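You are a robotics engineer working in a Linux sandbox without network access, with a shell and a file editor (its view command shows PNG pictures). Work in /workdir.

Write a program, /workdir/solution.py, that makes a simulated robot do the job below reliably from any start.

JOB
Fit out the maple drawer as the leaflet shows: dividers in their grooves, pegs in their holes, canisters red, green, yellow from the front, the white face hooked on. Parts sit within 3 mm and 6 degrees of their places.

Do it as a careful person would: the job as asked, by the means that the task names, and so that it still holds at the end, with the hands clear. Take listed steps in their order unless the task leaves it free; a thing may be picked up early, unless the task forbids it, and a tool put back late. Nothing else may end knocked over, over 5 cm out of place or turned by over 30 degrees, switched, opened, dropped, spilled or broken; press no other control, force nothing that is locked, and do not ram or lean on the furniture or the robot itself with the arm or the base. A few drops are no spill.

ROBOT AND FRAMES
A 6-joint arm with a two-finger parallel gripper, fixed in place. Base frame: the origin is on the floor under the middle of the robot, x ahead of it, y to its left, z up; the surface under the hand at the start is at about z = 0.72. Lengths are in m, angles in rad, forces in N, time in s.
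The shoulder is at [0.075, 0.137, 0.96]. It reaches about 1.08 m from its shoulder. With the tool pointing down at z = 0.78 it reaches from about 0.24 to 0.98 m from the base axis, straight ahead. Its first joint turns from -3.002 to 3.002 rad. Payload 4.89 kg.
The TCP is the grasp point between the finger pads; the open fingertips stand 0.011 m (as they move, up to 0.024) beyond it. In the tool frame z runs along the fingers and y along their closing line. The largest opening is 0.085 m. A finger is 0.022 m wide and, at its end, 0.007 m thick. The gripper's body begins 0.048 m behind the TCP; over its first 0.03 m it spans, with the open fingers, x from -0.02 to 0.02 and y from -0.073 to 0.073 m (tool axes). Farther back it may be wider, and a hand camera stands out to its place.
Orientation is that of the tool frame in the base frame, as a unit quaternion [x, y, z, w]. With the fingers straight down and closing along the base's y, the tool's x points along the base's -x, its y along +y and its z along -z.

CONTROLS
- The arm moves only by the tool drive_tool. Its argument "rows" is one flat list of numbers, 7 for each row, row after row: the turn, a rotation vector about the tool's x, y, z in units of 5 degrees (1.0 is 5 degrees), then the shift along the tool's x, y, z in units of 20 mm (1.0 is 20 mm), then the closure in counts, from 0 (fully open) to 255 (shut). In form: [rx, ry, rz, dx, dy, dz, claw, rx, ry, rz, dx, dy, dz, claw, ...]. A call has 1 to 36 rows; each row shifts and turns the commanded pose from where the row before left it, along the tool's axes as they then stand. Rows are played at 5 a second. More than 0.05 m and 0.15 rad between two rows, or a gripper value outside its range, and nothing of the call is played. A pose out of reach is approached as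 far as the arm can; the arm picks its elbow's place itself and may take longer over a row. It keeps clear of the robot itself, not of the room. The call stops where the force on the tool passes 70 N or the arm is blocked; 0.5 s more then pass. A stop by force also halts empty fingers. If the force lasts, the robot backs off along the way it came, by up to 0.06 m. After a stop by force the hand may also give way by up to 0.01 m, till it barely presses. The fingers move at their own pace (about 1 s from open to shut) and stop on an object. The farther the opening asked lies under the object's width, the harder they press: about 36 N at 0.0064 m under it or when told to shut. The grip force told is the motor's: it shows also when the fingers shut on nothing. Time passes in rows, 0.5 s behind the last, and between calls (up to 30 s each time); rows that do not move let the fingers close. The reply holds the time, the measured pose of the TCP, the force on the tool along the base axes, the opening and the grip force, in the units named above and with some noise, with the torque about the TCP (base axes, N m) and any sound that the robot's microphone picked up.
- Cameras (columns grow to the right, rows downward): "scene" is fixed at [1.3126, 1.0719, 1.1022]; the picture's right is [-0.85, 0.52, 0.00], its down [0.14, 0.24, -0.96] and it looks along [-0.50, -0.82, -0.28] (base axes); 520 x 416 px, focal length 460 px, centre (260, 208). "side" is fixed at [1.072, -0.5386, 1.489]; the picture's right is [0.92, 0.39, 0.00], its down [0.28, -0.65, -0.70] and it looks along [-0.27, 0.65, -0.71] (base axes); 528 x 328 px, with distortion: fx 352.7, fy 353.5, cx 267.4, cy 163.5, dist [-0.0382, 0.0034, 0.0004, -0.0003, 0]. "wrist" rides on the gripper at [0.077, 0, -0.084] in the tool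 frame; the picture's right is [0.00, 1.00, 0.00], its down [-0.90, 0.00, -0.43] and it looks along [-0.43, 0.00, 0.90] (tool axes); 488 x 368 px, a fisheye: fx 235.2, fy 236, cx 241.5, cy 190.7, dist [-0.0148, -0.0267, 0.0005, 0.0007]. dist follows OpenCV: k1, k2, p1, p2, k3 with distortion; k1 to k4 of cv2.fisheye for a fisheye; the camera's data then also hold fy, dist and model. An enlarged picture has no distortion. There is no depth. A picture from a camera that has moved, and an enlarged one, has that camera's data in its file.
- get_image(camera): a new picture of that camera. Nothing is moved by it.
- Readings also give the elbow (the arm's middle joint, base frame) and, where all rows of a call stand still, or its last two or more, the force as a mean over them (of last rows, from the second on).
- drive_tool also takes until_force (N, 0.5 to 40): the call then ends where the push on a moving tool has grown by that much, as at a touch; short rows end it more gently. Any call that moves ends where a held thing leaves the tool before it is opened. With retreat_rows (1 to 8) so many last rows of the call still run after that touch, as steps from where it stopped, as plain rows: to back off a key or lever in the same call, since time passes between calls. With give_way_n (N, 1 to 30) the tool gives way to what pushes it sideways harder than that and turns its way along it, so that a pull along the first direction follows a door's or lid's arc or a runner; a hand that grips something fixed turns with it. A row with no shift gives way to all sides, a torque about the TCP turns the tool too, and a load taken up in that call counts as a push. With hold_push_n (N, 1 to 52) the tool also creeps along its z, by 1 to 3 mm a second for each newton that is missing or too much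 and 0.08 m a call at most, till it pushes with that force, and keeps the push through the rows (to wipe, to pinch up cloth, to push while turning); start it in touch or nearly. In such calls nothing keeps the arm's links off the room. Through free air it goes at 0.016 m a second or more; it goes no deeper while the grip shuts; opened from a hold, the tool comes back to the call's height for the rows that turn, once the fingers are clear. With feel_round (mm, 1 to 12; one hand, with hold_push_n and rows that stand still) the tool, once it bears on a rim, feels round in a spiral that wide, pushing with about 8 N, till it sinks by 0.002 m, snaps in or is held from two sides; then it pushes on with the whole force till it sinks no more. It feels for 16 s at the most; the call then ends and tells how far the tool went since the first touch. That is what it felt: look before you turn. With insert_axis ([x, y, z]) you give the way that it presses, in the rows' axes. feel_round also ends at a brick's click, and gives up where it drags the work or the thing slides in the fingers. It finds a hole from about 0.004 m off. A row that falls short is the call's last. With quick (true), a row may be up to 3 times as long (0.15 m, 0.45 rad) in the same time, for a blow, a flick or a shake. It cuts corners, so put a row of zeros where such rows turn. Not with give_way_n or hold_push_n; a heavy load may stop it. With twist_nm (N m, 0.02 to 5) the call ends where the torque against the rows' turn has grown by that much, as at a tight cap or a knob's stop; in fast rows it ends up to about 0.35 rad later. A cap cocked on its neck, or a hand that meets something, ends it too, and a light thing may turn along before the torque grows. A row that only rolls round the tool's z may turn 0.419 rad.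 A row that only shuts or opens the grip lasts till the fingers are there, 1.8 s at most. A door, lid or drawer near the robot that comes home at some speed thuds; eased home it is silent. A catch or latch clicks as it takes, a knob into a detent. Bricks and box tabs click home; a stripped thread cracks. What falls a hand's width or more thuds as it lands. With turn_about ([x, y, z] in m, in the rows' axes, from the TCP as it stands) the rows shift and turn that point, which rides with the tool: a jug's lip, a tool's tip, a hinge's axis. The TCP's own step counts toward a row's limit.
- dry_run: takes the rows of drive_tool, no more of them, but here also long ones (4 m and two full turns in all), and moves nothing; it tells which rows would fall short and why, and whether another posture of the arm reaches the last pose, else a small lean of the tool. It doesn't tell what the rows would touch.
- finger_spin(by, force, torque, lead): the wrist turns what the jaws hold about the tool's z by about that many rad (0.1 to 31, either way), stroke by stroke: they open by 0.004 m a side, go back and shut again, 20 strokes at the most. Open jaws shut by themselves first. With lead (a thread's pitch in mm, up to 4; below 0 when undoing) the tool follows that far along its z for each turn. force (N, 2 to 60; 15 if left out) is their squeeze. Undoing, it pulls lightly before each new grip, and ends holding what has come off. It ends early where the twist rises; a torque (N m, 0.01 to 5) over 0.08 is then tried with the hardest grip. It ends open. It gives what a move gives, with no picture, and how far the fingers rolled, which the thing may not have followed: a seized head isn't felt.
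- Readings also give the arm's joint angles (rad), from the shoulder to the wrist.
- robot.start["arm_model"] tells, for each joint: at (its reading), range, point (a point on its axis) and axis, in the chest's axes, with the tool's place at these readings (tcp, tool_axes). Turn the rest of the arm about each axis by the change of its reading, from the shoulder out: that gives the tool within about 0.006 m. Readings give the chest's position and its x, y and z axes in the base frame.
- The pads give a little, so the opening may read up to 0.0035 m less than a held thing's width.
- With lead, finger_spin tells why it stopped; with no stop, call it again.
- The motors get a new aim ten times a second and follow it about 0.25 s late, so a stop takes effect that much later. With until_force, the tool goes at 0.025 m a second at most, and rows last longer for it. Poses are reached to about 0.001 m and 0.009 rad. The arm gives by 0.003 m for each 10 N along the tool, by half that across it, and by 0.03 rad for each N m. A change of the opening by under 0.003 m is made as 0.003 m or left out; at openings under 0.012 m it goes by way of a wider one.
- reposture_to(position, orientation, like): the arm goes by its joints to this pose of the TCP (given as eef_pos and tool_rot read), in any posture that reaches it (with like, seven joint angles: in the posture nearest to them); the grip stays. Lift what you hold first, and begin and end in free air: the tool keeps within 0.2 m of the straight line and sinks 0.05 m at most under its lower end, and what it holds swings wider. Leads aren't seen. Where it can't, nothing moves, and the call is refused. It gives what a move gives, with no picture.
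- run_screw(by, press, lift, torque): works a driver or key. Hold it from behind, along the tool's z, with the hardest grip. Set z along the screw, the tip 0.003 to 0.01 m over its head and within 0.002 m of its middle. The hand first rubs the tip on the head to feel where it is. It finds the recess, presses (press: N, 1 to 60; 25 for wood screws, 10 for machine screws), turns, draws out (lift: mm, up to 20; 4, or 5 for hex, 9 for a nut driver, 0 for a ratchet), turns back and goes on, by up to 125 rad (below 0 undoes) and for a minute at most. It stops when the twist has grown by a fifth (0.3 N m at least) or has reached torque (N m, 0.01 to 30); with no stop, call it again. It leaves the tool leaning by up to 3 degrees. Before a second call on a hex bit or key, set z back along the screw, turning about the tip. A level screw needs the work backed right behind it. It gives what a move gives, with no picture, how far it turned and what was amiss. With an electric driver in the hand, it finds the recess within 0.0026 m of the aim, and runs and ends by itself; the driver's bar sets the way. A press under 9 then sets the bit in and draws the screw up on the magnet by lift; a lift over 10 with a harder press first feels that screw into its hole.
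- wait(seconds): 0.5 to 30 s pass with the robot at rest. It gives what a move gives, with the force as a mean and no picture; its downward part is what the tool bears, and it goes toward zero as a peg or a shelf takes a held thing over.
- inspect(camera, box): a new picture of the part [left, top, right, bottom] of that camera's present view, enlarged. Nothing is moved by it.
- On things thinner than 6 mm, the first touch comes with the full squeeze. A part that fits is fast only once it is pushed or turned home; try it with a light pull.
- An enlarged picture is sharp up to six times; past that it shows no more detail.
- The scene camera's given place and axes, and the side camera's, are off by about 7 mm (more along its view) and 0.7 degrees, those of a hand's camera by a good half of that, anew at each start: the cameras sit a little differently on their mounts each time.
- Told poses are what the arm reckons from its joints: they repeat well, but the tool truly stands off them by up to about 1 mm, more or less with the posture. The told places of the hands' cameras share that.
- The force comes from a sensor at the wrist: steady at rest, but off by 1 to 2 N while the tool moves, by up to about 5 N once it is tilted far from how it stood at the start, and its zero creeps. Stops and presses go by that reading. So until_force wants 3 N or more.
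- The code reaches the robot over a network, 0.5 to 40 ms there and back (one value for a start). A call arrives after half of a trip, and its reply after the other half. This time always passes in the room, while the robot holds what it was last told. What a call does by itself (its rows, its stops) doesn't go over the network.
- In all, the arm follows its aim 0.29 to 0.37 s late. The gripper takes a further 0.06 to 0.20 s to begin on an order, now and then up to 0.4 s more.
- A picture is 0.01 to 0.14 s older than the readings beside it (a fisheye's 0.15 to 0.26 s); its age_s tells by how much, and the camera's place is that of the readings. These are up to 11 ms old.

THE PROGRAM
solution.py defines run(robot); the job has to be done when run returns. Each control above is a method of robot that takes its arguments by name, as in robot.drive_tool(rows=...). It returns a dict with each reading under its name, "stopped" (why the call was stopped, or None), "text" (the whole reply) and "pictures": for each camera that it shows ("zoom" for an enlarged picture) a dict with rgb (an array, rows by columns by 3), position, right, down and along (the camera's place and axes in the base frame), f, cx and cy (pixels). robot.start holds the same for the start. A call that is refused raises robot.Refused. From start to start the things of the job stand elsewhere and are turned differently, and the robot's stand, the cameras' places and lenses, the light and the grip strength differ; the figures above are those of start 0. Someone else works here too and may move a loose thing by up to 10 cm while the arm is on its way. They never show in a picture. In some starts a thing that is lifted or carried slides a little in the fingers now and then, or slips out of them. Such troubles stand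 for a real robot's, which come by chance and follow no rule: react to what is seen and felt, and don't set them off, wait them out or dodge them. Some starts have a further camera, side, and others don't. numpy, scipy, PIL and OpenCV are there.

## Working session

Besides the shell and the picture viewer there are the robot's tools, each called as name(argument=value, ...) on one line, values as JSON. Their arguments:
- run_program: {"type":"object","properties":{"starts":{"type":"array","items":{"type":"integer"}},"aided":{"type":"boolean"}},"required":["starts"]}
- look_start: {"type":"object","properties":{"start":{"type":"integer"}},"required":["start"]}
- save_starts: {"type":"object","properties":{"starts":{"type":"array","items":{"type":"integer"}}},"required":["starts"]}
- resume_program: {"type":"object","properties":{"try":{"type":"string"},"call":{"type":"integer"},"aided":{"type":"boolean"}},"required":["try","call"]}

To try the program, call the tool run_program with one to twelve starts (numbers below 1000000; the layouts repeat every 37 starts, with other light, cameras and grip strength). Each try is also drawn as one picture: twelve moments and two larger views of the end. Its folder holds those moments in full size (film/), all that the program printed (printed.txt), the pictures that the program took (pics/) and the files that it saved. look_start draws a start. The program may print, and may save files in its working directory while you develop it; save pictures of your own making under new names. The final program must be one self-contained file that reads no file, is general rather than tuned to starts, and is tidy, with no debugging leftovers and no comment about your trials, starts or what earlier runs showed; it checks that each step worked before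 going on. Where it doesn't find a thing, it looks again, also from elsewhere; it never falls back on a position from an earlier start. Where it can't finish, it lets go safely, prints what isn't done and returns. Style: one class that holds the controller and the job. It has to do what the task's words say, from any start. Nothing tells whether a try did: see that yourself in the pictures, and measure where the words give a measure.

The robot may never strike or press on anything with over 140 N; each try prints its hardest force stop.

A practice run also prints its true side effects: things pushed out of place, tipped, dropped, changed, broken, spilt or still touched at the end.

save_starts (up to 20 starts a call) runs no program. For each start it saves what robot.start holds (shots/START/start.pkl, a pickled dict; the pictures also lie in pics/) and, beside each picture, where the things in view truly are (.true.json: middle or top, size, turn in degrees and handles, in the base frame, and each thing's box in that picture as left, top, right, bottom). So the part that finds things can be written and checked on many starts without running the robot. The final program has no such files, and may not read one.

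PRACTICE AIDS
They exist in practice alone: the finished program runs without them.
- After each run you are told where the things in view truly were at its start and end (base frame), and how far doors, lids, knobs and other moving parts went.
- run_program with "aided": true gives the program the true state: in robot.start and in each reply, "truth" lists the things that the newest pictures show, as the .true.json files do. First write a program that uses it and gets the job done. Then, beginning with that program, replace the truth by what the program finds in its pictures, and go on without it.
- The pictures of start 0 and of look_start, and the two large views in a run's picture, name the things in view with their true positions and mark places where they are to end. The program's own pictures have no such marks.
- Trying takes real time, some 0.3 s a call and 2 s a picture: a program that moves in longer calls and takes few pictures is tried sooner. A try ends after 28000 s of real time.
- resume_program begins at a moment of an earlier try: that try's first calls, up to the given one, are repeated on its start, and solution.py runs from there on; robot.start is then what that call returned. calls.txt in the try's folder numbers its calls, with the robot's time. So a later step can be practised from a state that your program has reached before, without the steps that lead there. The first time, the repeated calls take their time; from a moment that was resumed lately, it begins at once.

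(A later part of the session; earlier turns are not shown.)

```bash
cd /workdir && cat src/a_geometry.py
```

```text
"""Fits out the maple drawer: dividers, pegs, canisters and the white face.

Lengths are in mm and angles in degrees, except where the robot is spoken to.
A pose is a 4 x 4 matrix. A thing's own frame lies in the middle of its foot,
with x along its length and z up.
"""
from functools import lru_cache, partial
from itertools import islice, product
from types import SimpleNamespace

import cv2
import numpy as np
from scipy.optimize import least_squares
from scipy.spatial import ConvexHull
from scipy.spatial.transform import Rotation

inv = np.linalg.inv

TABLE = 720.0
DOWN = np.diag([-1.0, 1.0, -1.0, 1.0])

# The drawer. Its x points to the front and its y to the peg board.
RIM, FLOOR, BOARD = 78.0, 8.0, 20.0
LONG_GROOVES = (-92.65, -26.55, 36.35)
SHORT_GROOVES = (-34.0, 34.0)
HOLES = tuple(product((-62.0, 0.0, 62.0), (123.0, 69.0)))
HOOKS = (-122.0, 122.0)
CANISTER_PLACES = {"red": 66.0, "green": 0.0, "yellow": -66.0}

# The middle of the handle's bar, in the face.
HANDLE = (0.0, 29.5, 45.0)

# By how much a thing's likeness to its colour exceeds that of the table or the drawer: unsure, and sure.
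EXCESS = {"walnut": (0.015, 0.06), "red": (0.1, 0.3), "green": (0.06, 0.16), "yellow": (0.04, 0.14),
          "white": (0.06, 0.2)}


def frame(x=0.0, y=0.0, z=0.0, yaw=0.0, pitch=0.0, roll=0.0):
    pose = np.eye(4)
    pose[:3, :3] = Rotation.from_euler("ZYX", [yaw, pitch, roll], degrees=True).as_matrix()
    pose[:3, 3] = x, y, z
    return pose


def rigid(position, axes):
    pose = np.eye(4)
    pose[:3, :3] = Rotation.from_matrix(axes).as_matrix()
    pose[:3, 3] = position
    return pose


def twist(change):
    """The pose of a shift and a rotation vector in rad."""
    return rigid(change[:3], Rotation.from_rotvec(change[3:]).as_matrix())


def shifted(pose, x=0.0, y=0.0, z=0.0):
    """The pose moved along the base axes."""
    return frame(x, y, z) @ pose


def carried(pose, points):
    return np.asarray(points, float) @ pose[:3, :3].T + pose[:3, 3]


def heading(pose):
    return float(np.degrees(np.arctan2(pose[1, 0], pose[0, 0])))


def levelled(pose):
    return frame(*pose[:3, 3], yaw=heading(pose))


def apart(one, other):
    """Distance and angle between two poses."""
    turn = Rotation.from_matrix(one[:3, :3].T @ other[:3, :3]).magnitude()
    return float(np.linalg.norm(one[:3, 3] - other[:3, 3])), float(np.degrees(turn))


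def between(start, end, count):
    """So many evenly spaced poses after the start, the last of them the end."""
    turn = Rotation.from_matrix(start[:3, :3].T @ end[:3, :3]).as_rotvec()
    return [rigid((1 - share) * start[:3, 3] + share * end[:3, 3],
                  start[:3, :3] @ Rotation.from_rotvec(share * turn).as_matrix())
            for share in np.arange(1, count + 1) / count]


def ramp(value, low, high):
    return np.clip((value - low) / (high - low), 0.0, 1.0)


def chain(points, closed=False):
    points = [np.array(point, float) for point in points]
    return list(zip(points, points[1:] + points[:closed]))


def rectangle(x0, x1, y0, y1, z):
    return chain([(x0, y0, z), (x1, y0, z), (x1, y1, z), (x0, y1, z)], closed=True)


def ring(x, y, z, radius, count=12):
    return [(x + radius * np.cos(angle), y + radius * np.sin(angle), z)
            for angle in np.arange(count) * 2 * np.pi / count]


def lattice(*ranges):
    return list(product(*(np.linspace(*span) for span in ranges)))


def corners(box):
    return list(product(*zip(*box)))


def shape(colour, borders=(), creases=(), cloud=(), boxes=(), marks=None, patches=(), moat=(), telltales=()):
    """The model of a thing.

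    borders: edges that have the thing's colour to their left, seen from above.
    creases: edges about whose sides nothing is known.
    cloud:   points whose convex hull gives the silhouette.
    boxes:   solid parts, which hide what lies behind them.
    marks:   level edges by which it is searched for; the borders if left out.
    patches, moat: points that have its colour, and points that don't.
    telltales: edges that tell which way up it is.
    """
    def array(items, *form):
        return np.array(list(items), float).reshape(-1, *form)

    return SimpleNamespace(
        colour=colour, borders=array(borders, 2, 3), creases=array(creases, 2, 3),
        cloud=array(cloud, 3), boxes=array(boxes, 2, 3),
        marks=array(borders if marks is None else marks, 2, 3),
        patches=array(patches, 3), moat=array(moat, 3), telltales=array(telltales, 2, 3))


def middle_of(model):
    return (model.cloud.min(0) + model.cloud.max(0)) / 2


def drawer_shape():
    half = 4.6

    def groove(at, wall, depth, along):
        ends = [(wall, at - along), (wall + depth, at - along), (wall + depth, at + along), (wall, at + along)]
        return [(x, y, RIM) for x, y in ends]

    back = [point for y in LONG_GROOVES[::-1] for point in groove(y, -100, -4, -half)]
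    side = [(x, y, z) for at in SHORT_GROOVES for y, x, z in groove(at, -150, -4, half)]
    front = [point for y in LONG_GROOVES for point in groove(y, 100, 4, half)]
    outer = [(112, -133), (112, -162), (-112, -162), (-112, 162), (112, 162), (112, 133), (100, 133),
             (100, 150), (-100, 150)]
    frame_top = [(x, y, RIM) for x, y in outer] + back + [(-100, -150, RIM)] + side
    frame_top += [(100, -150, RIM), (100, -133, RIM)]
    front_top = [(112, 111, RIM), (112, -111, RIM), (100, -111, RIM)] + front + [(100, 111, RIM)]
    holes = [edge for x, y in HOLES for edge in chain(ring(x, y, BOARD, 4.35)[::-1], closed=True)]
    creases = [((-100, 41.9, BOARD), (100, 41.9, BOARD))]
    for sign in (-half, half):
        creases += [((x, y + sign, RIM), (x, y + sign, FLOOR)) for x in (-100, 100) for y in LONG_GROOVES]
        creases += [((x + sign, -150, RIM), (x + sign, -150, FLOOR)) for x in SHORT_GROOVES]
    boxes = [((-112, -162, 0), (-104, 162, RIM)), ((104, -111, 0), (112, 111, RIM)),
             ((104, -162, 0), (112, 162, RIM - 6)), ((-112, -162, 0), (112, -154, RIM)),
             ((-112, 150, 0), (112, 162, RIM)), ((-112, 41.9, 0), (112, 162, BOARD))]
    cuts = [-150] + [y + sign for y in LONG_GROOVES for sign in (-half, half)] + [150]
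    for low, high in zip(cuts[::2], cuts[1::2]):
        boxes += [((-112, low, 0), (-100, high, RIM)), ((100, max(low, -111), 0), (112, min(high, 111), RIM))]
    cuts = [-112] + [x + sign for x in SHORT_GROOVES for sign in (-half, half)] + [112]
    boxes += [((low, -162, 0), (high, -150, RIM)) for low, high in zip(cuts[::2], cuts[1::2])]
    rim = rectangle(-112, 112, -162, 162, RIM) + rectangle(-100, 100, -150, 150, RIM)
    return shape("maple", borders=chain(frame_top[::-1], True) + chain(front_top[::-1], True) + holes,
                 creases=creases, boxes=boxes, marks=rim + holes,
                 patches=lattice((-106, 106, 2), (-156, 156, 9), (RIM, RIM, 1)))


def divider_shape(length, notches):
    """A notch is given by its x and the z of the edge that it is cut into."""
    box = ((-length / 2, -4, 0), (length / 2, 4, 45))
    cuts = [((x + side, -4, z), (x + side, 4, z)) for x, z in notches for side in (-4.6, 4.6)]
    rims = [edge for (x, z), y in product(notches, (-4, 4))
            for edge in chain([(x - 4.6, y, z), (x - 4.6, y, 22.5), (x + 4.6, y, 22.5), (x + 4.6, y, z)])]
    ends = [((x, -4, 45), (x, 4, 45)) for x in (-length / 2, length / 2)]
    return shape("walnut", creases=[cut for cut in cuts if cut[0][2]] + ends, cloud=corners(box), boxes=[box],
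                 telltales=cuts + rims,
                 marks=rectangle(-length / 2, length / 2, -4, 4, 45),
                 patches=lattice((4 - length / 2, length / 2 - 4, 12), (0, 0, 1), (45, 45, 1)),
                 moat=lattice((-length / 2 - 8, length / 2 + 8, 2), (-2, 2, 2), (45, 45, 1)))


def peg_shape():
    top = ring(0, 0, 66, 6.6, 16)
    return shape("walnut", creases=chain(top, closed=True), boxes=[((-4, -4, 11), (4, 4, 65))],
                 cloud=ring(0, 0, 11.2, 7.9, 32) + ring(0, 0, 63, 7.9, 32) + ring(0, 0, 66, 6.6, 32),
                 marks=chain(ring(0, 0, 66, 7.0, 12), closed=True),
                 telltales=chain(ring(0, 0, 0, 3.6), closed=True) + list(zip(ring(0, 0, 1, 4), ring(0, 0, 10, 4))),
                 patches=ring(0, 0, 66, 4, 4) + [(0, 0, 30), (0, 0, 48)])


def rounded(box, radius):
    """Points that span a box with rounded edges."""
    ball = [point for lift in np.radians((-90, -60, -30, 0, 30, 60, 90))
            for point in ring(0, 0, radius * np.sin(lift), radius * np.cos(lift))]
    return [np.add(corner, point) for corner in corners(np.add(box, [[radius], [-radius]])) for point in ball]


def canister_shape(colour):
    lid, tin = ((-32, -26, 54), (32, 26, 68)), ((-31.4, -25.4, 0), (31.4, 25.4, 56))
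    return shape(colour, cloud=rounded(lid, 4) + rounded(tin, 5.5),
                 boxes=[((-30, -24, 2), (30, 24, 66))], marks=rectangle(-31, 31, -25, 25, 67),
                 telltales=rectangle(-32, 32, -26, 26, 54) + rectangle(-32, 32, -26, 26, 52.2),
                 patches=(lattice((-27, 27, 3), (-21, 21, 3), (68, 68, 1))
                          + lattice((-24, 24, 2), (-18, 18, 2), (8, 8, 1))))


def face_shape():
    """The hooks are on its -y side and the handle is on the other."""
    board = ((-170, -9, 0), (170, 9, 90))
    hooks = [edge for x in HOOKS
             for edge in chain([(x - 10, -9, 72.5), (x - 10, -25.5, 72.5), (x + 10, -25.5, 72.5), (x + 10, -9, 72.5)])]
    top = rectangle(-170, 170, -9, 9, 90)
    bar = [((-50, y, z), (50, y, z)) for y, z, _ in ring(*HANDLE[1:], 0, 4, 4)]
    tabs = [edge for x in HOOKS
            for edge in chain([(x - 10, -25.5, 72.5), (x - 10, -25.5, 60), (x + 10, -25.5, 60), (x + 10, -25.5, 72.5)])]
    fittings = [((x - 10, -25.5, 60), (x + 10, -9, 72.5)) for x in HOOKS] + [((-50, 25.5, 41), (50, 33.5, 49))]
    fittings += [((x - 3, 9, 42), (x + 3, 26, 48)) for x in (-32, 32)]
    return shape("white", creases=top + hooks, cloud=corners(board), marks=top + hooks,
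                 boxes=[board] + fittings, telltales=hooks + tabs + bar,
                 patches=lattice((-165, 165, 12), (-5, 5, 2), (90, 90, 1)),
                 moat=lattice((-178, 178, 2), (-5, 5, 3), (90, 90, 1)))


def leaflet_shape():
    """It leans back to its -x side and is wide along its y."""
    panel = [(-56.5, -210, 263), (96.5, -210, 2), (96.5, 210, 2), (-56.5, 210, 263)]
    return shape("white", borders=chain(panel, closed=True), marks=[panel[1:3], panel[::3]],
                 patches=[(x, y, z) for x, z in ((-52, 258), (92, 8)) for y in np.linspace(-203, 203, 8)],
                 moat=[(x, y, z) for x, z in ((-52, 258), (92, 8)) for y in (-220, 220)])


def joined(members, *extra_marks):
    """One model to search for, of several (shape, pose) that stand together."""
    return shape(members[0][0].colour,
                 marks=[edge for model, pose in members for edge in carried(pose, model.marks)] + list(extra_marks),
                 patches=[point for model, pose in members for point in carried(pose, model.patches)],
                 moat=[point for model, pose in members for point in carried(pose, model.moat)])


def hand_boxes(opening):
    """The gripper's solid parts in the tool frame."""
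    tip, inner = fingertip(opening), opening / 2
    boxes = [((-22, -75, -100), (22, 75, -44))]
    for near, far in (((-12, inner - 1.0, tip - 39), (12, inner + 17, tip + 1)),
                      ((-21, min(inner - 2.5, 20), -60), (21, 75, tip - 33))):
        boxes += [(near, far), ((near[0], -far[1], near[2]), (far[0], -near[1], far[2]))]
    return np.array(boxes, float)


def fingertip(opening):
    """How far the fingertips stand beyond the TCP."""
    return float(np.interp(opening, (16, 35, 52, 64, 85), (24, 23, 20.4, 17.6, 10.5)))


def hidden(eye, points, boxes):
    """Which of the points lie behind one of the boxes."""
    rays = (points - eye)[:, None]
    rays = np.where(abs(rays) < 1e-9, 1e-9, rays)
    one, other = (boxes[:, 0] + 0.2 - eye) / rays, (boxes[:, 1] - 0.2 - eye) / rays
    enter, leave = np.minimum(one, other).max(2), np.maximum(one, other).min(2)
    return ((enter < leave) & (enter < 1) & (leave > 0)).any(1)


def pixels(view, points):
    """Where points of the camera's frame show in its picture."""
    return points[..., :2] / np.maximum(points[..., 2:], 1.0) * view.focal + view.centre


def sample(image, places):
    places = places.astype(np.float32)
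    return cv2.remap(image, places[..., 0], places[..., 1], cv2.INTER_LINEAR, borderMode=cv2.BORDER_REPLICATE)


def likeness(colour, rgb):
    """A measure that is higher on a thing of that colour than on what is round it."""
    red, green, blue = np.moveaxis(rgb + 4.0, -1, 0)
    if colour == "walnut":
        return (np.log(red / green) - 0.3 * np.log(green / blue)) / 2
    if colour == "red":
        return (red - green) / (red + green)
    if colour == "green":
        return (green - red) / (red + green)
    if colour == "yellow":
        return (green - blue) / (green + blue + 20) - 1.5 * abs(red - green) / (red + green + 20)
    return np.log(blue if colour == "white" else red + green) / 2


def coloured(colour, rgb):
    """How well each pixel has that colour, from 0 to 1."""
    warm, yellow = likeness("red", rgb), likeness("red", rgb[..., (1, 2, 0)])
    if colour == "walnut":
        return ramp(warm, 0.10, 0.17) * ramp(warm, 0.5, 0.4)
    if colour == "red":
        return ramp(warm, 0.30, 0.45)
    if colour == "green":
        return ramp(warm, -0.12, -0.22)
    if colour == "yellow":
        return ramp(yellow, 0.20, 0.32) * ramp(warm, 0.26, 0.18)
    bright = rgb.sum(-1) / np.median(rgb.sum(-1))
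    if colour == "maple":
        return ramp(yellow, 0.02, 0.06) * ramp(bright, 0.9, 1.2)
    return ramp(abs(warm) + abs(yellow), 0.18, 0.10) * ramp(bright, 1.1, 1.4)


def scan(view, model, around, reach, turns, count=3):
    """The likeliest poses of an upright thing within reach of a pose, best first.

    The picture is redrawn from above at each height of the model; the model is
    then laid over it at every place and turn, first coarsely and then finely.
    """
    step, stride, bins = 1.25, 3, 8
    spacing = max(3.0, np.linalg.norm(np.diff(model.marks, axis=1), axis=2).sum() / 150)
    points, normals = [], []
    for start, end in model.marks:
        length = np.linalg.norm(end - start)
        number = max(round(length / spacing), 3 if length > 6 else 1)
        points += [start + (end - start) * (k + 0.5) / number for k in range(number)]
        normals += [np.arctan2(*(end - start)[1::-1]) + np.pi / 2] * number
    groups = [np.array(points), model.patches, model.moat]
    radius = max(np.hypot(*group[:, :2].T).max() for group in groups if len(group))
    span, rim = int(reach / step), int(radius / step) + 2 * stride + 2
    axis = np.arange(-span - rim, span + rim + 1) * step
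    to_camera, centre = inv(view.camera), around[:3, 3]
    tone = coloured(model.colour, view.image).astype(np.float32)
    layers = {}
< truncated lines 331-461 >
...s, span, blockers=()):
    """Moves a long thing along one of its axes till its ends agree with the pictures too."""
    def support(offset):
        moved = pose @ frame(*(offset * np.eye(3)[axis]))
        found = [hits for view in views if (hits := match(view, model, moved, pace, blockers)) is not None]
        score = sum((hits.trust * hits.share * np.exp(-(hits.offsets / hits.width) ** 2)).sum() for hits in found)
        return score / (sum(hits.share.sum() for hits in found) + 1.0) - 0.01 * abs(offset) / span

    pace = span / 12
    return pose @ frame(*(max(np.linspace(-span, span, 25), key=support) * np.eye(3)[axis]))


def render(view, solids):
    """For each pixel, the depth of the nearest of the (box, pose) pairs and a number for its side."""
    size = view.image.shape[:2]
    flat = (np.indices(size)[::-1].reshape(2, -1).T - view.centre) / view.focal
    rays = np.c_[flat, np.ones(len(flat))].T.astype(np.float32)
    depth, sides = np.full(len(flat), 5000.0), np.full(len(flat), -1)
    for number, (box, pose) in enumerate(solids):
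        local = (inv(pose) @ view.camera).astype(np.float32)
        ends = (np.array(box, np.float32) - local[:3, 3])[..., None] / (local[:3, :3] @ rays + 1e-9)
        entries = np.minimum(*ends)
        enter = entries.max(0)
        hit = (enter < np.maximum(*ends).min(0)) & (enter > 0) & (enter < depth)
        depth[hit], sides[hit] = enter[hit], 3 * number + entries[:, hit].argmax(0)
    return depth.reshape(size), sides.reshape(size)


def strange_colour(view, model, plain, others):
    """Votes from -1 to 1 on whether pixels have more of a thing's colour than the surface that should show there.

    There are none on the others, which may have that colour too.
    """
    hand = [(box, view.tool) for box in hand_boxes(view.opening)]
    depth, sides = render(view, plain + [(np.add(box, [[-2], [2]]), pose) for box, pose in others + hand])
    like, votes = cv2.GaussianBlur(likeness(model.colour, view.image), (0, 0), 1.0), np.zeros(depth.shape)
    for side in np.unique(sides[(sides >= 0) & (sides < 3 * len(plain))]):
        surface = sides == side
        votes[surface] = 2 * ramp(like[surface] - np.percentile(like[surface], 40), *EXCESS[model.colour]) - 1
    return depth, votes


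def skin(cloud, count, random):
    """Points spread evenly over a convex hull, and the outward normals there."""
    hull = ConvexHull(cloud)
    facets = cloud[hull.simplices]
    areas = np.linalg.norm(np.cross(facets[:, 1] - facets[:, 0], facets[:, 2] - facets[:, 0]), axis=1)
    drawn = random.choice(len(areas), 20 * count, p=areas / areas.sum())
    points = np.einsum("ni,nij->nj", random.dirichlet((1, 1, 1), len(drawn)), facets[drawn])
    chosen, distances = [], np.full(len(points), np.inf)
    for _ in range(count):
        chosen.append(distances.argmax())
        distances = np.minimum(distances, np.linalg.norm(points - points[chosen[-1]], axis=1))
    return points[chosen], hull.equations[drawn[chosen], :3]


def as_blockers(solids):
    return [(np.array([box], float), where) for box, where in solids]


def fit_freely(views, model, pose, blockers):
    """Fits a thing that may lie any way up."""
    extents, spread = np.ptp(model.cloud, axis=0), (8, 8, 8, 12, 12, 12)
    reaches = (12, 8, 5, 3, 2) if extents.max() > 250 else (5, 3, 2)
    pose = fit(views, model, pose, spread, reaches, blockers, pivot=pose @ frame(*middle_of(model))).pose
    pose = slide(views, model, pose, extents.argmax(), extents.max() / 7, blockers)
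    return fit(views, model, pose, spread, (2, 1.2, 0.7), blockers, pivot=pose @ frame(*middle_of(model)))


def telltales_shown(views, model, pose, blockers):
    """Above zero if the pictures show a thing's telltales where this pose puts them, below if they don't."""
    signs = shape(model.colour, creases=model.telltales, boxes=model.boxes)
    seen = [match(view, signs, pose, 1.0, blockers) for view in views if len(signs.creases)]
    seen = [hits for hits in seen if hits is not None]
    return sum(((hits.trust - 0.4) * hits.share).sum() for hits in seen) / (sum(hits.share.sum() for hits in seen) + 10)


def flips(model):
    """The turns about its middle that leave a thing with about the same outline."""
    centre, extents = frame(*middle_of(model)), np.ptp(model.cloud, axis=0)
    return [centre @ rigid((0, 0, 0), axes) @ inv(centre) for axes in Rotation.create_group("O").as_matrix()
            if (abs(axes) @ extents / extents).max() < 1.35]


def right_way_up(views, model, pose, blockers):
    """Of the poses that give a thing about the same outline, the fit that shows its telltales."""
    centre, extents = pose @ frame(*middle_of(model)), np.ptp(model.cloud, axis=0)

    def flipped(flip):
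        reaches = (2, 1.2, 0.7) if abs(abs(flip[:3, :3]) @ extents - extents).max() < 5 else (8, 5, 3, 2, 1.2, 0.7)
        return fit(views, model, pose @ flip, (2 * reaches[0],) * 6, reaches, blockers, centre)

    def support(found):
        return telltales_shown(views, model, found.pose, blockers) + found.quality + 0.04 * found.pose[2, 2]

    return max(map(flipped, flips(model)), key=support)


def hunt(views, model, around, reach, plain, others, guesses):
    """The likeliest poses of a thing that may lie any way up within reach of a point, best first.

    Poses are drawn at random where the pictures show its colour, and are then
    shaken and sifted till their outlines take in the most votes. The best of
    them, and the guesses, are fitted to the edges.
    """
    random = np.random.default_rng(0)
    maps = [(view, *strange_colour(view, model, plain, others)) for view in views]
    middle, half = middle_of(model), np.ptp(model.cloud, axis=0) / 2
    points, normals = skin(model.cloud - middle, 160, random)
    levers = np.sqrt(half @ half - half ** 2)

    def votes_at(spots):
        for view, depth, votes in maps:
            seen = carried(inv(view.camera), spots)
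            places = pixels(view, seen).round().astype(int)
            columns, rows = np.moveaxis(np.clip(places, 0, np.array(depth.shape[::-1]) - 1), -1, 0)
            shown = (columns == places[..., 0]) & (rows == places[..., 1]) & (seen[..., 2] < depth[rows, columns] + 3)
            yield view, votes[rows, columns] * shown

    def scores(centres, turns, number=None):
        axes = turns.as_matrix().transpose(0, 2, 1)
        spots, total = centres[:, None] + points[:number] @ axes, 0.0
        for view, votes in votes_at(spots):
            toward = turns.inv().apply(view.camera[:3, 3] - centres)
            facing = np.maximum(toward @ normals[:number].T / np.linalg.norm(toward, axis=1, keepdims=True), 0)
            total += 4 * (votes * facing).mean(1) / len(maps)
        return total - 0.02 * np.maximum(TABLE - 2 - spots[..., 2].min(1), 0)

    spots = random.uniform((-reach, -reach, 2), (reach, reach, 130), (300000, 3)) + (*around[:2], TABLE)
    odds = np.maximum(sum(votes for _, votes in votes_at(spots)), 0) ** 4 + 1e-9
    centres, turns = random.choice(spots, 20000, p=odds / odds.sum()), Rotation.random(20000, random)
    keep = np.argsort(-scores(centres, turns, 40))[:800]
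    centres, turns = centres[keep], turns[keep]
    best = scores(centres, turns)
    for step in np.geomspace(9, 1, 140):
        keep = np.argsort(-best)[:int(40 + 50 * step)]
        centres, turns, best = centres[keep], turns[keep], best[keep]
        shifts, spins = step * random.random((2, len(keep), 3)) ** 2 * random.choice((-1.5, 1.5), (2, len(keep), 3))
        moved, turned = centres + turns.apply(shifts * np.cbrt(half / 8)), turns * Rotation.from_rotvec(spins / levers)
        tried = scores(moved, turned)
        better = (tried > best)[:, None]
        centres, best = np.where(better, moved, centres), np.maximum(tried, best)
        turns = Rotation.from_quat(np.where(better, turned.as_quat(), turns.as_quat()))
    poses, extents = [], np.einsum("nij,j,nkj->nik", turns.as_matrix(), half, turns.as_matrix())
    while len(poses) < 6 and best.max() > 0:
        first = best.argmax()
        poses.append(rigid(centres[first], turns[first].as_matrix()) @ frame(*-middle))
        best[np.linalg.norm(centres - centres[first], axis=1) + abs(extents - extents[first]).max((1, 2)) < 8] = 0
    blockers = as_blockers(plain + others)
    fits = [fit_freely(views, model, pose, blockers) for pose in poses + guesses]
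    best = scores(np.array([carried(found.pose, middle) for found in fits]),
                  Rotation.from_matrix([found.pose[:3, :3] for found in fits]))
    if model.colour == "white":
        # White hardly stands out from a light table, so the telltales count as well.
        best += [max(0, *(telltales_shown(views, model, found.pose @ flip, blockers) for flip in flips(model)))
                 for found in fits]
    return sorted(((float(score * found.quality), found.pose) for score, found in zip(best, fits)),
                  key=lambda item: -item[0])


def peg_top(view, point, reach):
    """How clearly a picture shows a peg's top within reach of a point at its height, and the shift to it."""
    axis = np.arange(-reach, reach + 0.1, 0.5)
    shifts, votes = np.stack(np.broadcast_arrays(axis[None], axis[:, None], 0), -1), []
    pink = cv2.GaussianBlur(np.log(view.image + 6) @ np.float32((1, -2, 1)), (0, 0), 1.0)
    for way in np.array(ring(0, 0, 0, 1, 16)):
        inside, outside = (sample(pink, pixels(view, carried(inv(view.camera), point + shifts + radius * way)))
                           for radius in (5, 9))
        votes.append(np.clip((inside - outside) / 0.08, -1, 1))
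    scores = cv2.GaussianBlur(np.mean(votes, 0), (0, 0), 1.0)
    return float(scores.max()), shifts.reshape(-1, 3)[scores.argmax(), :2]


def beads(start, end, radius):
    """Spheres (x, y, z, radius) that fill a rod."""
    count = int(np.linalg.norm(np.subtract(end, start)) / (0.6 * radius)) + 2
    return np.c_[np.linspace(start, end, count), np.full(count, radius)]


def moved_beads(pose, spheres):
    return np.c_[carried(pose, spheres[:, :3]), spheres[:, 3]]


@lru_cache(256)
def hand_beads(opening):
    tip, side = fingertip(opening), opening / 2
    rods = [((0, 0, -65), (0, 0, -90), 24), ((0, 0, -120), (0, 0, -242), 42),
            ((80, 0, -101), (80, 0, -101), 21), ((-42, 0, -102), (-42, 0, -102), 24)]
    for sign in (-1, 1):
        rods += [((x, sign * (side + 4), tip - 4), (x, sign * (side + 4), tip - 16), 4) for x in (-7, 0, 7)]
        rods += [((x, sign * (side + 7), tip - 22), (x, sign * (side + 7), tip - 40), 7) for x in (-5, 5)]
        rods += [((0, sign * (side + 12), tip - 52), (0, sign * 52, -80), 20)]
    tips = [(x, sign * (side + y), tip, 0) for x, sign, y in product((-11, 11), (-1, 1), (0, 7))]
    return np.concatenate([beads(*rod) for rod in rods] + [tips])


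def box_beads(box):
    """Spheres that cover a box's faces."""
    low, high = np.array(box, float)
    points = np.array(lattice(*((a, b, int((b - a) / 12) + 2) for a, b in zip(low, high))))
    points = points[((points == low) | (points == high)).any(1)]
    return np.c_[points, np.zeros(len(points))]


def arm_beads(base, tool, slack=0):
    """Spheres that fill the arm's links with the tool at a pose; None if it can't get there.

    slack is taken off the margins that are kept from full stretch (mm) and from the roll's stop (degrees).
    """
    upper, fore, offset, up = 425.0, 392.0, 133.5, np.array([0.0, 0.0, 1.0])
    wrist = tool[:3, 3] - 242 * tool[:3, 2] - base
    radius = np.hypot(*wrist[:2])
    if radius < offset + 40:
        return None
    swing = np.arctan2(wrist[1], wrist[0]) - np.arcsin(offset / radius)
    ahead, left = np.array([np.cos(swing), np.sin(swing), 0]), np.array([-np.sin(swing), np.cos(swing), 0])
    link = np.cross(tool[:3, 2], left)
    if np.linalg.norm(link) < 0.3:
        return None
    link /= np.linalg.norm(link)
    end = wrist - 100 * link - offset * left
    span = np.linalg.norm(end)
    if not 160 < span < upper + fore - 3 + slack or link @ tool[:3, 0] > np.cos(np.radians(10 - slack)):
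        return None
    bend = np.arccos(min((upper ** 2 + span ** 2 - fore ** 2) / (2 * upper * span), 1.0))
    rise = np.arctan2(end[2], end @ ahead) + bend
    elbow = upper * (np.cos(rise) * ahead + np.sin(rise) * up)
    rods = [(138 * left, elbow + 138 * left, 52), (elbow + 150 * left, elbow, 60), (elbow, end, 42),
            (end - 15 * left, end + offset * left, 60), (end + offset * left - 24 * link, wrist, 48)]
    return np.concatenate([beads(base + start, base + stop, size) for start, stop, size in rods])


def clearances(points, obstacles):
    """How far each point is from the nearest of the (box, pose) pairs; below zero inside one."""
    boxes, poses = (np.array(column, float) for column in zip(*obstacles))
    local = (points - poses[:, None, :3, 3]) @ poses[:, :3, :3]
    x, y, z = np.moveaxis(np.maximum(boxes[:, :1] - local, local - boxes[:, 1:]), -1, 0)
    outside = np.sqrt(np.maximum(x, 0) ** 2 + np.maximum(y, 0) ** 2 + np.maximum(z, 0) ** 2)
    return (outside + np.minimum(np.maximum(np.maximum(x, y), z), 0)).min(0)


def gap(spheres, obstacles):
    """The least distance between spheres and (box, pose) pairs."""
    if not obstacles:
        return 1000.0
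    return float((clearances(spheres[:, :3], obstacles) - spheres[:, 3]).min())


def backed_off(tools, checks):
    """Draws tools back along their fingers till they pass the checks, each of spheres against (box, pose) pairs.

    Only those that then have room are returned.
    """
    tools, lack = np.array(tools), np.ones(len(tools))
    for attempt in range(10):
        tight = np.flatnonzero(lack > 0)
        if len(tight):
            tools[tight, :3, 3] -= (lack[tight, None] + 0.3 * attempt) * tools[tight, :3, 2] * (attempt > 0)
            gaps = []
            for spheres, obstacles in checks:
                points = spheres[:, :3] @ tools[tight, :3, :3].transpose(0, 2, 1) + tools[tight, None, :3, 3]
                gaps.append(clearances(points.reshape(-1, 3), obstacles).reshape(len(tight), -1) - spheres[:, 3])
            lack[tight] = 2.1 - np.hstack(gaps).min(1)
    return tools[lack <= 0]


def grip_at(x, z, tilt=0.0, yaw=0.0):
    """A tool pose in a thing's frame; a positive tilt leans the wrist to the camera's side."""
    return frame(yaw=yaw) @ frame(x, 0, z, pitch=-tilt) @ DOWN


def hold(cost, grasp, opening, askew=np.eye(4)):
    """A way to take a part: the tool comes to grip in its frame, and is at grasp once the fingers have squared it."""
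    return SimpleNamespace(cost=cost, grip=askew @ grasp, grasp=grasp, opening=opening)


def slant(tool):
    """How far a tool is from pointing straight down."""
    return float(np.degrees(np.arccos(np.clip(-tool[2, 2], -1, 1))))


def hover_over(tool):
    """From where the fingers go to a grip: back, and up as far as that keeps them either side of the part."""
    return tool @ frame(16 * tool[2, 0], 0, 16 * tool[2, 2] - 30)
```

```bash
cd /workdir && sed -n 1,480p src/b_class.py
```

```text
class DrawerFitter:
    """The robot's controller and the job."""

    LEAFLET_BOXES = ((((-2, -210, 0), (3, 210, 303)), frame(94, 0, 0, pitch=-30.4)),
                     (((-96, -170, 0), (60, 170, 4)), frame()),
                     (((-96, -115, 0), (-20, 115, 170)), frame()))
    DRAWER_BOXES = (((-112, -162, 0), (-100, 162, RIM)), ((100, -162, 0), (112, 162, RIM)),
                    ((-112, -162, 0), (112, -150, RIM)), ((-112, 150, 0), (112, 162, RIM)),
                    ((-100, -150, 0), (100, 42, FLOOR)), ((-100, 42, 0), (100, 150, BOARD)))
    HOLDER_BOXES = {"divider": (((-52, -96, 0), (52, 96, 6)),
                                ((-52, -96, 0), (-39, 96, 20)), ((39, -96, 0), (52, 96, 20))),
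                    "peg": (((-40, -78, 0), (40, 78, 16)),),
                    "face": (((-120, -30, -6), (120, 36, 20)),)}
    TABLE_BOX = ((-2000, -2000, -100), (2000, 2000, 0))
    FACE_STROKES = (((4, 0), (-4, 0)), ((0, -5),), ((-8, 0), (8, 0)), ((0, -8),), ((13, 0), (-13, 0)))

    def __init__(self, robot):
        self.robot = robot
        start = robot.start
        self.read(start)
        self.claw = 0.0
        chest = rigid(1000 * np.array(start["chest position"]), np.array(start["chest axes"]).T)
        arm = start["arm_model"]
        self.base = carried(chest, 1000 * np.array(arm["point"][0]))
        self.fisheye = start["pictures"]["wrist"]
        tool = rigid(self.tool[:3, 3], chest[:3, :3] @ np.array(arm["tool_axes"]).T)
        self.mount = inv(tool) @ self.camera_pose(self.fisheye)
        self.aim, self.readings = tool, 1
        self.lens, self.clarity = np.eye(4), 0.58
        self.drawer = self.leaflet = self.leaflet_home = None
        self.drawer_model, self.leaflet_model = drawer_shape(), leaflet_shape()
        self.holders = {}
        self.held = self.grasp = self.rest = None
        self.skews, self.ground = [], []
        self.random, self.setbacks = np.random.default_rng(0), 0
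        self.bumps, self.just_bumped = 0, False
        self.list_parts()

    def list_parts(self):
        """The parts in the leaflet's order.

        A part's place is its pose in the drawer, its slot the one in its holder,
        and its ledge one in which it can stand on the drawer's rim. Its twins are
        the turns that leave it the same, and its trail the poses it was last known in.
        """
        def part(name, kind, model, size, place, slot=None, ledge=None):
            body = ((-size[0] / 2, -size[1] / 2, 0), (size[0] / 2, size[1] / 2, size[2]))
            twins = [frame(yaw=yaw) for yaw in range(0, 360, {"peg": 30, "face": 360}.get(kind, 180))]
            if not len(model.telltales):
                twins += [twin @ frame(z=size[2], roll=180) for twin in twins]
            return SimpleNamespace(name=name, kind=kind, model=model, size=size, body=body, twins=twins, place=place,
                                   slot=slot, ledge=ledge, lift=20 if kind == "canister" else 35,
                                   pose=None, trail=[], fell=False, done=False)

        def divider(name, model, place, slot):
            length = np.ptp(model.cloud[:, 0])
            ledge = frame(0, -156, RIM) if length > 200 else frame(-106, -85, RIM, 90)
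            return part(name, "divider", model, (length, 8, 45), place, frame(0, 80 - 40 * slot, 6), ledge)

        notched = divider_shape(207, [(x, 45) for x in SHORT_GROOVES])
        plain, short, peg = divider_shape(207, []), divider_shape(122, [(0, 0)]), peg_shape()
        self.dividers = [
            divider("long notched divider", notched, frame(0, LONG_GROOVES[0], FLOOR), 1),
            divider("first plain divider", plain, frame(0, LONG_GROOVES[1], FLOOR), 0),
            divider("second plain divider", plain, frame(0, LONG_GROOVES[2], FLOOR), 2),
            divider("back short divider", short, frame(SHORT_GROOVES[0], -92.45, FLOOR, 90), 3),
            divider("front short divider", short, frame(SHORT_GROOVES[1], -92.45, FLOOR, 90), 4)]
        slots = [frame(x, y, 5.2) for x, y in product((-24, 24), (55, 0, -55))]
        self.pegs = [part(f"peg {number}", "peg", peg, (16, 16, 66), frame(x, y, BOARD - 11), slot)
                     for number, ((x, y), slot) in enumerate(zip(HOLES[::-1], slots), 1)]
        self.canisters = [part(f"{colour} canister", "canister", canister_shape(colour), (64, 52, 68),
                               frame(x, sum(LONG_GROOVES[1:]) / 2, FLOOR))
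                          for colour, x in CANISTER_PLACES.items()]
        self.face = part("white face", "face", face_shape(), (340, 18, 90), frame(121.3, 0, 2.5, -90),
                         ledge=frame(34, 0, RIM, -90))
        self.parts = self.dividers + self.pegs + self.canisters + [self.face]

    # ---------------------------------------------------------------- moving

    def read(self, reply):
        self.tool = rigid(1000 * np.array(reply["eef_pos"]), Rotation.from_quat(reply["tool_rot"]).as_matrix())
        self.force = np.array(reply.get("mean force", reply["contact_force"]))
        self.torque = np.array(reply["torque"])
        self.opening = 1000 * reply["gripper_width"]
        self.stopped = reply["stopped"] or ""

    def play(self, rows, **options):
        """Plays rows. Tells whether they ran to their end, and raises at a bump or if the held thing is gone."""
        for first in range(0, len(rows), 36):
            flat = [float(value) for row in rows[first:first + 36] for value in row]
            try:
                self.read(self.robot.drive_tool(rows=flat, **options))
            except self.robot.Refused as refusal:
                self.stopped = f"refused: {refusal}"
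            if self.stopped:
                self.aim, self.readings = self.tool, 0
            bumped = any(words in self.stopped for words in ("was blocked", "passed its limit"))
            self.bumps, self.just_bumped = self.bumps + bumped, self.just_bumped or bumped
            if self.held and ("left the tool" in self.stopped or self.opening < 4):
                part = self.held
                part.trail.append(self.pose_of(part))
                self.held = part.pose = None
                raise RuntimeError(f"the {part.name} slipped out of the fingers")
            if bumped:
                raise RuntimeError("the arm bumped into something")
            if self.stopped:
                return False
        return True

    def drive(self, poses, pace=42.0, still=0, **options):
        """Moves through the poses in straight lines, by at most pace mm a row."""
        rows = []
        for pose in poses:
            distance, angle = apart(self.aim, pose)
            for step in between(self.aim, pose, max(1, int(np.ceil(max(distance / pace, angle / 7.5))))):
                change, self.aim = inv(self.aim) @ step, step
                turn = Rotation.from_matrix(change[:3, :3]).as_rotvec(degrees=True)
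                rows.append([*turn / 5, *change[:3, 3] / 20, self.claw])
        return self.play(rows + [[0] * 6 + [self.claw]] * still, **options)

    def glide(self, poses, pace=42.0):
        """Moves to a pose in free air, where the readings tell what pose the arm is aiming at."""
        if not self.drive(poses, pace, still=2):
            raise RuntimeError(f"the arm was stopped on its way ({self.stopped})")
        distance, angle = apart(self.aim, self.tool)
        self.readings = 1 if distance > 2 or angle > 1 else min(self.readings + 1, 5)
        self.aim = between(self.aim, self.tool, self.readings)[0]

    def press(self, force, rows, *poses):
        """Pushes along the fingers with that force: on the way through the poses, and then for so many rows."""
        if self.drive(poses, pace=2.5, still=rows, hold_push_n=force):
            self.aim = self.aim @ frame(z=(inv(self.aim) @ self.tool)[2, 3] + 0.45 * force)

    def aim_fingers(self, opening):
        self.claw = float(np.clip((85.3 - opening) / 0.335, 0, 255))

    def aimed_opening(self):
        return max(85.3 - 0.335 * self.claw, 0.0)

    def set_fingers(self, opening):
        self.aim_fingers(opening)
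        self.play([[0] * 6 + [self.claw]])

    def things(self, but=None):
        """What is known to stand on the table besides the leaflet, as (box, pose)."""
        return self.loose_things(but) + self.fixtures()

    def loose_things(self, but):
        return [(part.body, part.pose) for part in self.parts
                if part.pose is not None and part is not self.held and part is not but]

    def fixtures(self):
        found = [(box, pose) for kind, pose in self.holders.items() for box in self.HOLDER_BOXES[kind]]
        return found + [(box, self.drawer) for box in self.DRAWER_BOXES if self.drawer is not None]

    def obstacles(self, but=None):
        return self.things(but) + self.leaflet_obstacles() + [(self.TABLE_BOX, frame(z=TABLE))]

    def leaflet_obstacles(self):
        if self.leaflet is None:
            return []
        return [(box, self.leaflet @ pose) for box, pose in self.LEAFLET_BOXES]

    def load(self):
        return moved_beads(inv(self.grasp), box_beads(self.held.body))

    def sag(self):
        """How far the held part may have sunk by sliding or turning in the fingers."""
        if self.held in self.dividers[3:]:
            return 90.0
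        return min(22 + 2.2 * abs(self.grasp[0, 3]) * (self.held.kind == "divider"), 70.0)

    def hand(self):
        """The hand and what it holds, as spheres in the tool frame."""
        if self.held:
            return np.r_[hand_beads(self.opening + 4), self.load()]
        return np.r_[hand_beads(self.aimed_opening()), hand_beads(self.opening)]

    def room(self, tool, hand, obstacles, slack=0):
        """How much room the hand and the arm have at a pose, in mm; far below zero out of reach."""
        arm = arm_beads(self.base, tool, slack)
        if arm is None:
            return -1000.0
        low = arm[arm[:, 2] - arm[:, 3] < TABLE + 140] + (0, 0, 0, 12)
        return min(gap(arm, self.leaflet_obstacles()) - 8, gap(np.r_[moved_beads(tool, hand), low], obstacles))

    def bearing(self, pose):
        return float(np.degrees(np.arctan2(*(pose[:3, 3] - self.base)[1::-1])))

    def drawn_in(self, pose, distance):
        """The pose, moved toward the robot."""
        inward = self.base[:2] - pose[:2, 3]
        return shifted(pose, *distance * inward / np.linalg.norm(inward))

    def within_reach(self, pose):
        """The pose, drawn toward the robot as far as the arm needs it."""
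        for distance in range(0, 400, 10):
            arm = arm_beads(self.base, self.drawn_in(pose, distance))
            if arm is not None and gap(arm, self.leaflet_obstacles()) > 25:
                return self.drawn_in(pose, distance)
        return pose

    def clear_check(self, start, goal):
        """A test of whether poses lead on from each other with room to spare, or as much as start and goal have.

        With sag, there must also be room for the held thing to sink that far in the fingers.
        """
        hand, obstacles, load = self.hand(), self.obstacles(), self.held and self.load()
        slack = 1 + sum(arm_beads(self.base, start, less) is None for less in range(6))
        room = partial(self.room, hand=hand, obstacles=obstacles, slack=slack)
        needed = max(min(11.0, room(start), room(goal)) - 1, -5.0)
        at_first = min(needed, room(start) - 1)

        def is_clear(poses, sag=0):
            for one, other in zip(poses, poses[1:]):
                distance, angle = apart(one, other)
                for step in [one] + between(one, other, int(max(distance / 12, angle / 4)) + 1):
                    under_way = sag and min(np.hypot(*(step - end)[:2, 3]) for end in (start, goal)) > 15
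                    if under_way and gap(moved_beads(shifted(step, z=-sag), load), obstacles) < 0:
                        return False
                    if room(step) < (at_first if np.linalg.norm((step - start)[:3, 3]) < 25 else needed):
                        return False
            return True

        return is_clear

    def route(self, start, goal):
        """Poses that lead from start to goal, clear of everything; None if none are found."""
        def raised(pose, height):
            return self.within_reach(shifted(pose, z=max(height - pose[2, 3], 0)))

        def options():
            yield [goal]
            lowest = min(start[2, 3], goal[2, 3])
            for height in lowest + np.array([25, 45, 60, 70, 80, 90, 100, 115, 145, 190, 280]):
                first, last = raised(start, height), raised(goal, height)
                yield from ([first, goal], [last, goal], [first, last, goal])

        if arm_beads(self.base, goal, slack=1) is None:
            return None
        is_clear, sags = self.clear_check(start, goal), (self.sag(), 0) if self.held else (0,)
        path = next((poses for sag in sags for poses in options() if is_clear([start] + poses, sag)), None)
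        return path or self.detour(start, goal, is_clear)

    def detour(self, start, goal, is_clear):
        """A way round that is found by growing paths from both ends, in steps drawn at random."""
        trees, random = ([[start]], [[goal]]), self.random
        for count in range(700):
            grown, other = trees[count % 2], trees[1 - count % 2]
            path = grown[int(len(grown) * np.sqrt(random.random()))]
            via = shifted(path[-1], *random.normal((0, 0, 0.8), 0.6) * random.uniform(10, 70))
            upright = frame(*via[:3, 3], yaw=self.bearing(via) + random.uniform(-110, 110)) @ DOWN
            via = between(via, upright, random.integers(1, 7))[0] @ frame(yaw=random.normal(0, 15))
            if via[2, 3] > TABLE + 520 or not is_clear([via, path[-1]]):
                continue
            grown.append(path + [via])
            nearest = min(other, key=lambda poses: np.dot(apart(poses[-1], via), (1, 3)))
            if is_clear([via, nearest[-1]]):
                poses = (grown[-1] + nearest[::-1])[::1 - 2 * (count % 2)]
                return self.shortened(poses, is_clear)[1:]
        return None

    def shortened(self, poses, is_clear):
        """The path without the poses that it doesn't need."""
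        if len(poses) < 3:
            return poses
        onward = next((k for k in range(len(poses) - 1, 1, -1) if is_clear([poses[0], poses[k]])), 1)
        return poses[:1] + self.shortened(poses[onward:], is_clear)

    def rise(self, height, pace=42.0):
        """Goes up by that much where there is room, drawing in a little if the arm needs it."""
        is_clear = self.clear_check(self.aim, self.aim)
        poses = (self.drawn_in(shifted(self.aim, z=height * share), height * share * inward)
                 for share in (1, 0.5) for inward in (0, 0.25, 0.5, 1))
        self.glide([next((pose for pose in poses if is_clear([self.aim, pose])), self.aim)], pace)

    def travel(self, goal, by_way_of=()):
        shutting = not self.held and self.opening > self.aimed_opening() + 5
        if shutting and self.room(goal, self.hand(), self.obstacles()) < 11:
            self.set_fingers(self.aimed_opening())
        stops = [self.aim, *by_way_of, goal]
        legs = [self.route(one, other) for one, other in zip(stops, stops[1:])]
        path = sum(legs, []) if all(legs) else self.route(self.aim, goal)
        if path is None:
            raise RuntimeError("there is no clear way for the arm")
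        self.glide(path)

    # --------------------------------------------------------------- looking

    @staticmethod
    def camera_pose(picture):
        axes = np.column_stack([picture["right"], picture["down"], picture["along"]])
        return rigid(1000 * np.array(picture["position"]), axes)

    def look(self, points):
        """An enlarged picture from the wrist that takes in these points."""
        eye = self.fisheye
        centre, size = np.array([eye["cx"], eye["cy"]]), np.array(eye["rgb"].shape[1::-1])
        angles = np.linspace(1e-6, 1.4, 300)
        radii = eye["f"] * angles * (1 + eye["dist"][0] * angles ** 2 + eye["dist"][1] * angles ** 4)

        def bent(flat, source, target):
            length = np.linalg.norm(flat, axis=1, keepdims=True) + 1e-9
            return flat / length * np.interp(length, source, target)

        seen = carried(inv(self.tool @ self.mount @ self.lens), points)
        flat = np.clip(seen[:, :2] / np.maximum(seen[:, 2:], 10), -1.5, 1.5)
        low, high = flat.min(0), flat.max(0)
        wanted = bent(np.array(corners((low, high))), np.tan(angles), radii) + centre
        first, last = np.sort(wanted, 0)[1:3]
        for margin in range(0, 200, 3):
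            box = np.array([np.clip(first - margin, 0, size - 24), np.clip(last + margin, 24, size)]).round()
            shown = bent(np.array(corners(box)) - centre, radii, np.tan(angles))
            middle, half = (shown.min(0) + shown.max(0)) / 2, np.ptp(shown, axis=0).max() / 2
            if (box[1] - box[0] >= 24).all() and (middle - half <= low).all() and (middle + half >= high).all():
                break
        picture = self.robot.inspect(camera="wrist", box=[int(side) for side in box.ravel()])["pictures"]["zoom"]
        told = self.camera_pose(picture)
        self.tool = told @ inv(self.mount)
        return SimpleNamespace(
            image=cv2.GaussianBlur(picture["rgb"].astype(np.float32), (0, 0), 0.6), focal=picture["f"],
            centre=np.array([picture["cx"], picture["cy"]]) - 0.5, told=told, camera=told @ self.lens,
            tool=self.tool, opening=self.opening + (5 if self.held and self.held.kind != "peg" else 0))

    def look_round(self, pose, x, y, z):
        """A picture of a box that stands on this pose."""
        return self.look(carried(pose, corners(((-x, -y, 0), (x, y, z)))))

    def look_at(self, part, pose, margin):
        return self.look(carried(pose, corners(np.add(part.body, [[-margin], [margin]]))))

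    def viewpoint(self, target, distance, yaw, tilt):
        """The tool's pose that has the camera at that distance from a point, and the fingers out of the way."""
        eye = self.mount[:3, 3] + distance * np.array([-np.sin(0.22), 0, np.cos(0.22)])
        turned = frame(yaw=yaw, pitch=-tilt) @ DOWN
        return shifted(turned, *(np.asarray(target) - carried(turned, eye)))

    def view_from(self, target, distance, yaw=0.0, tilt=0.0):
        if not self.held:
            self.aim_fingers(85)
        self.travel(self.within_reach(self.viewpoint(target, distance, yaw, tilt)))

    def views_round(self, target, distance, look):
        """The pictures that look takes from the left of a point, from above it, from before it and from its right."""
        self.aim_fingers(85)
        hand, obstacles = self.hand(), self.obstacles()
        pivot, views = frame(*target, yaw=self.bearing(frame(*target))), []
        for yaw, tilt in ((65, 14), (-10, -16), (-10, 14), (-85, 14)):
            poses = (pivot @ frame(pitch=-lean) @ self.viewpoint((0, 0, 0), distance + back, yaw, tilt)
                     for back in (0, 50, 120) for lean in (0, -6, 6, -12, 12, -18, 18, 24, 30))
            paths = (self.route(self.aim, pose) for pose in poses if self.room(pose, hand, obstacles) > 25)
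            path = next(filter(None, islice(paths, 4)), None)
            if path:
                self.glide(path)
                views.append(look())
        if len(views) < 2:
            raise RuntimeError("the camera can't be brought there")
        return views

    def blockers(self, seen):
        """What may hide parts of the thing that is looked at."""
        found = []
        for part in self.parts:
            if part is not seen and (part.done or part is self.held or part is self.face and part.pose is not None):
                boxes = [part.body, *part.model.boxes]
                found.append((np.array(boxes) + [[-1.5], [1.5]], self.pose_of(part)))
        return found if seen is None else found + [(self.drawer_model.boxes, self.drawer)]

    def pose_of(self, part):
        return self.tool @ inv(self.grasp) if part is self.held else part.pose

    # ------------------------------------------------------------- the survey

    def survey(self):
        """Finds the drawer and the leaflet, and with the drawer, how the camera sits on the wrist."""
        self.drive([shifted(self.aim, z=max(0, TABLE + 460 - self.aim[2, 3]))])
        for x, y in ((640, 150), (640, -150), (560, 400), (480, 100)):
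            self.travel(frame(x, y, TABLE + 540, pitch=12) @ DOWN)
            below = frame(x + 110, y, TABLE)
            view = self.look_round(below, 300, 330, 0)
            score, pose = scan(view, self.drawer_model, below, 240, 180)[0]
            found = fit([view], self.drawer_model, pose, (10, 10, 10, 0.5, 0.5, 2), reaches=(6, 4, 2, 1))
            if found.quality > 0.65:
                break
        else:
            raise RuntimeError("the drawer was not found")
        self.drawer = frame(*pose[:2, 3], TABLE, heading(found.pose))
        views = [self.look_round(self.drawer, 130, 180, RIM)]
        self.leaflet = self.drawer @ frame(-330, -10)
        overview = self.look_at_leaflet()
        self.find_leaflet(overview)
        middle, ahead = carried(self.drawer, (0, 0, RIM)), heading(self.drawer)
        for distance, yaw, tilt in ((250, 80, -6), (230, 0, -14), (250, -80, -6)):
            self.view_from(middle, distance, ahead + yaw, tilt)
            views.append(self.look_round(self.drawer, 116, 166, RIM))
        self.calibrate(views)
        overview.camera = overview.told @ self.lens
        if not self.find_leaflet(overview):
            self.search_leaflet()
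        self.ground += [carried(self.leaflet, (-60, 0, 0)), *carried(self.drawer, corners(self.DRAWER_BOXES[1]))]
        for part in (self.face, self.pegs[0], self.dividers[0]):
            self.locate(part)
        self.leaflet_home = self.leaflet

    def calibrate(self, views):
        marks, seen = np.array(corners(((-100, -150, BOARD), (100, 150, RIM)))), []
        for view in views:
            pose = scan(view, self.drawer_model, self.drawer, 25, 3, count=1)[0][1]
            found = fit([view], self.drawer_model, pose, (8, 8, 8, 1, 1, 1), reaches=(8, 5, 3, 1.5, 0.7))
            if found.quality > 0.6:
                seen.append((view, carried(inv(view.camera) @ found.pose, marks)))
        if len(seen) < 3:
            raise RuntimeError("the drawer was not seen clearly")

        def misses(values):
            drawer = carried(self.drawer @ frame(*values[:2], yaw=values[2]), marks)
            errors = [carried(view.told @ twist(values[3:]), points) - drawer for view, points in seen]
            return np.r_[np.ravel(errors), values[3:] / np.repeat([4, 0.007], 3)]

        values = least_squares(misses, np.zeros(9), x_scale=[1] * 6 + [0.002] * 3).x
        for view in views:
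            view.camera = view.told @ twist(values[3:])
        found = fit([view for view, _ in seen], self.drawer_model, self.drawer @ frame(*values[:2], yaw=values[2]),
                    (3, 3, 0.3, 0.03, 0.03, 0.5), reaches=(2, 1, 0.5, 0.5), lens_spread=(2, 2, 2, 0.2, 0.2, 0.2))
        if found.quality < 0.6:
            raise RuntimeError("the views of the drawer don't agree")
        self.drawer, self.lens = found.pose, twist(values[3:]) @ found.lens

    def track_drawer(self):
        """Notes where the drawer shows from here: it is loose, and gives way to a push."""
        view = self.look(carried(self.tool, corners(((0, -115, 60), (150, 115, 60)))))
        found = fit([view], self.drawer_model, self.drawer, (2, 2, 0, 0, 0, 0.4), reaches=(3, 1.5, 0.7, 0.5),
                    blockers=self.blockers(None))
        if found.quality < self.clarity:
            before = self.drawer
            self.search_drawer()
            if apart(before, self.drawer)[0] < 2:
                self.clarity = found.quality - 0.08
            raise RuntimeError("the drawer had to be looked for again")
        self.note_drawer(found.pose)

    def search_drawer(self):
        def judge(view, found):
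            fits = [fit([view], self.drawer_model, pose, (5, 5, 0, 0, 0, 2), reaches=(4, 2, 1, 0.5),
                        blockers=self.blockers(None)) for _, pose in found]
            best = max(fits, key=lambda item: item.quality)
            return best.pose if best.quality > 0.55 else None

        self.rise(60)
        pose = self.search(self.drawer_model, self.drawer, 130, 45, judge)
        if pose is None:
            raise RuntimeError("the drawer was not found")
        self.note_drawer(pose)

    def note_drawer(self, pose):
        for part in self.parts:
            if part.done:
                part.pose = pose @ inv(self.drawer) @ part.pose
        self.drawer = pose

    def look_at_leaflet(self):
        outline = corners(((-150, -320, 0), (130, 320, 0))) + corners(((-110, -320, 265), (0, 320, 265)))
        return self.look(carried(self.leaflet, outline))

    def find_leaflet(self, view):
        """Tells whether the leaflet shows clearly in this picture, and notes its likeliest pose."""
        options, spread = [], (10, 10, 0.3, 0.05, 0.05, 3)
        for _, pose in scan(view, self.leaflet_model, self.leaflet, 150, 25):
            pose = fit([view], self.leaflet_model, pose, spread, reaches=(8, 4)).pose
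            pose = slide([view], self.leaflet_model, pose, 1, 90)
            options.append(fit([view], self.leaflet_model, pose, spread, reaches=(8, 4, 2)))
        best = max(options, key=lambda found: found.quality)
        if best.quality > 0.25:
            self.leaflet = levelled(best.pose)
        return best.quality > 0.5

    def search_leaflet(self):
        if not self.held:
```

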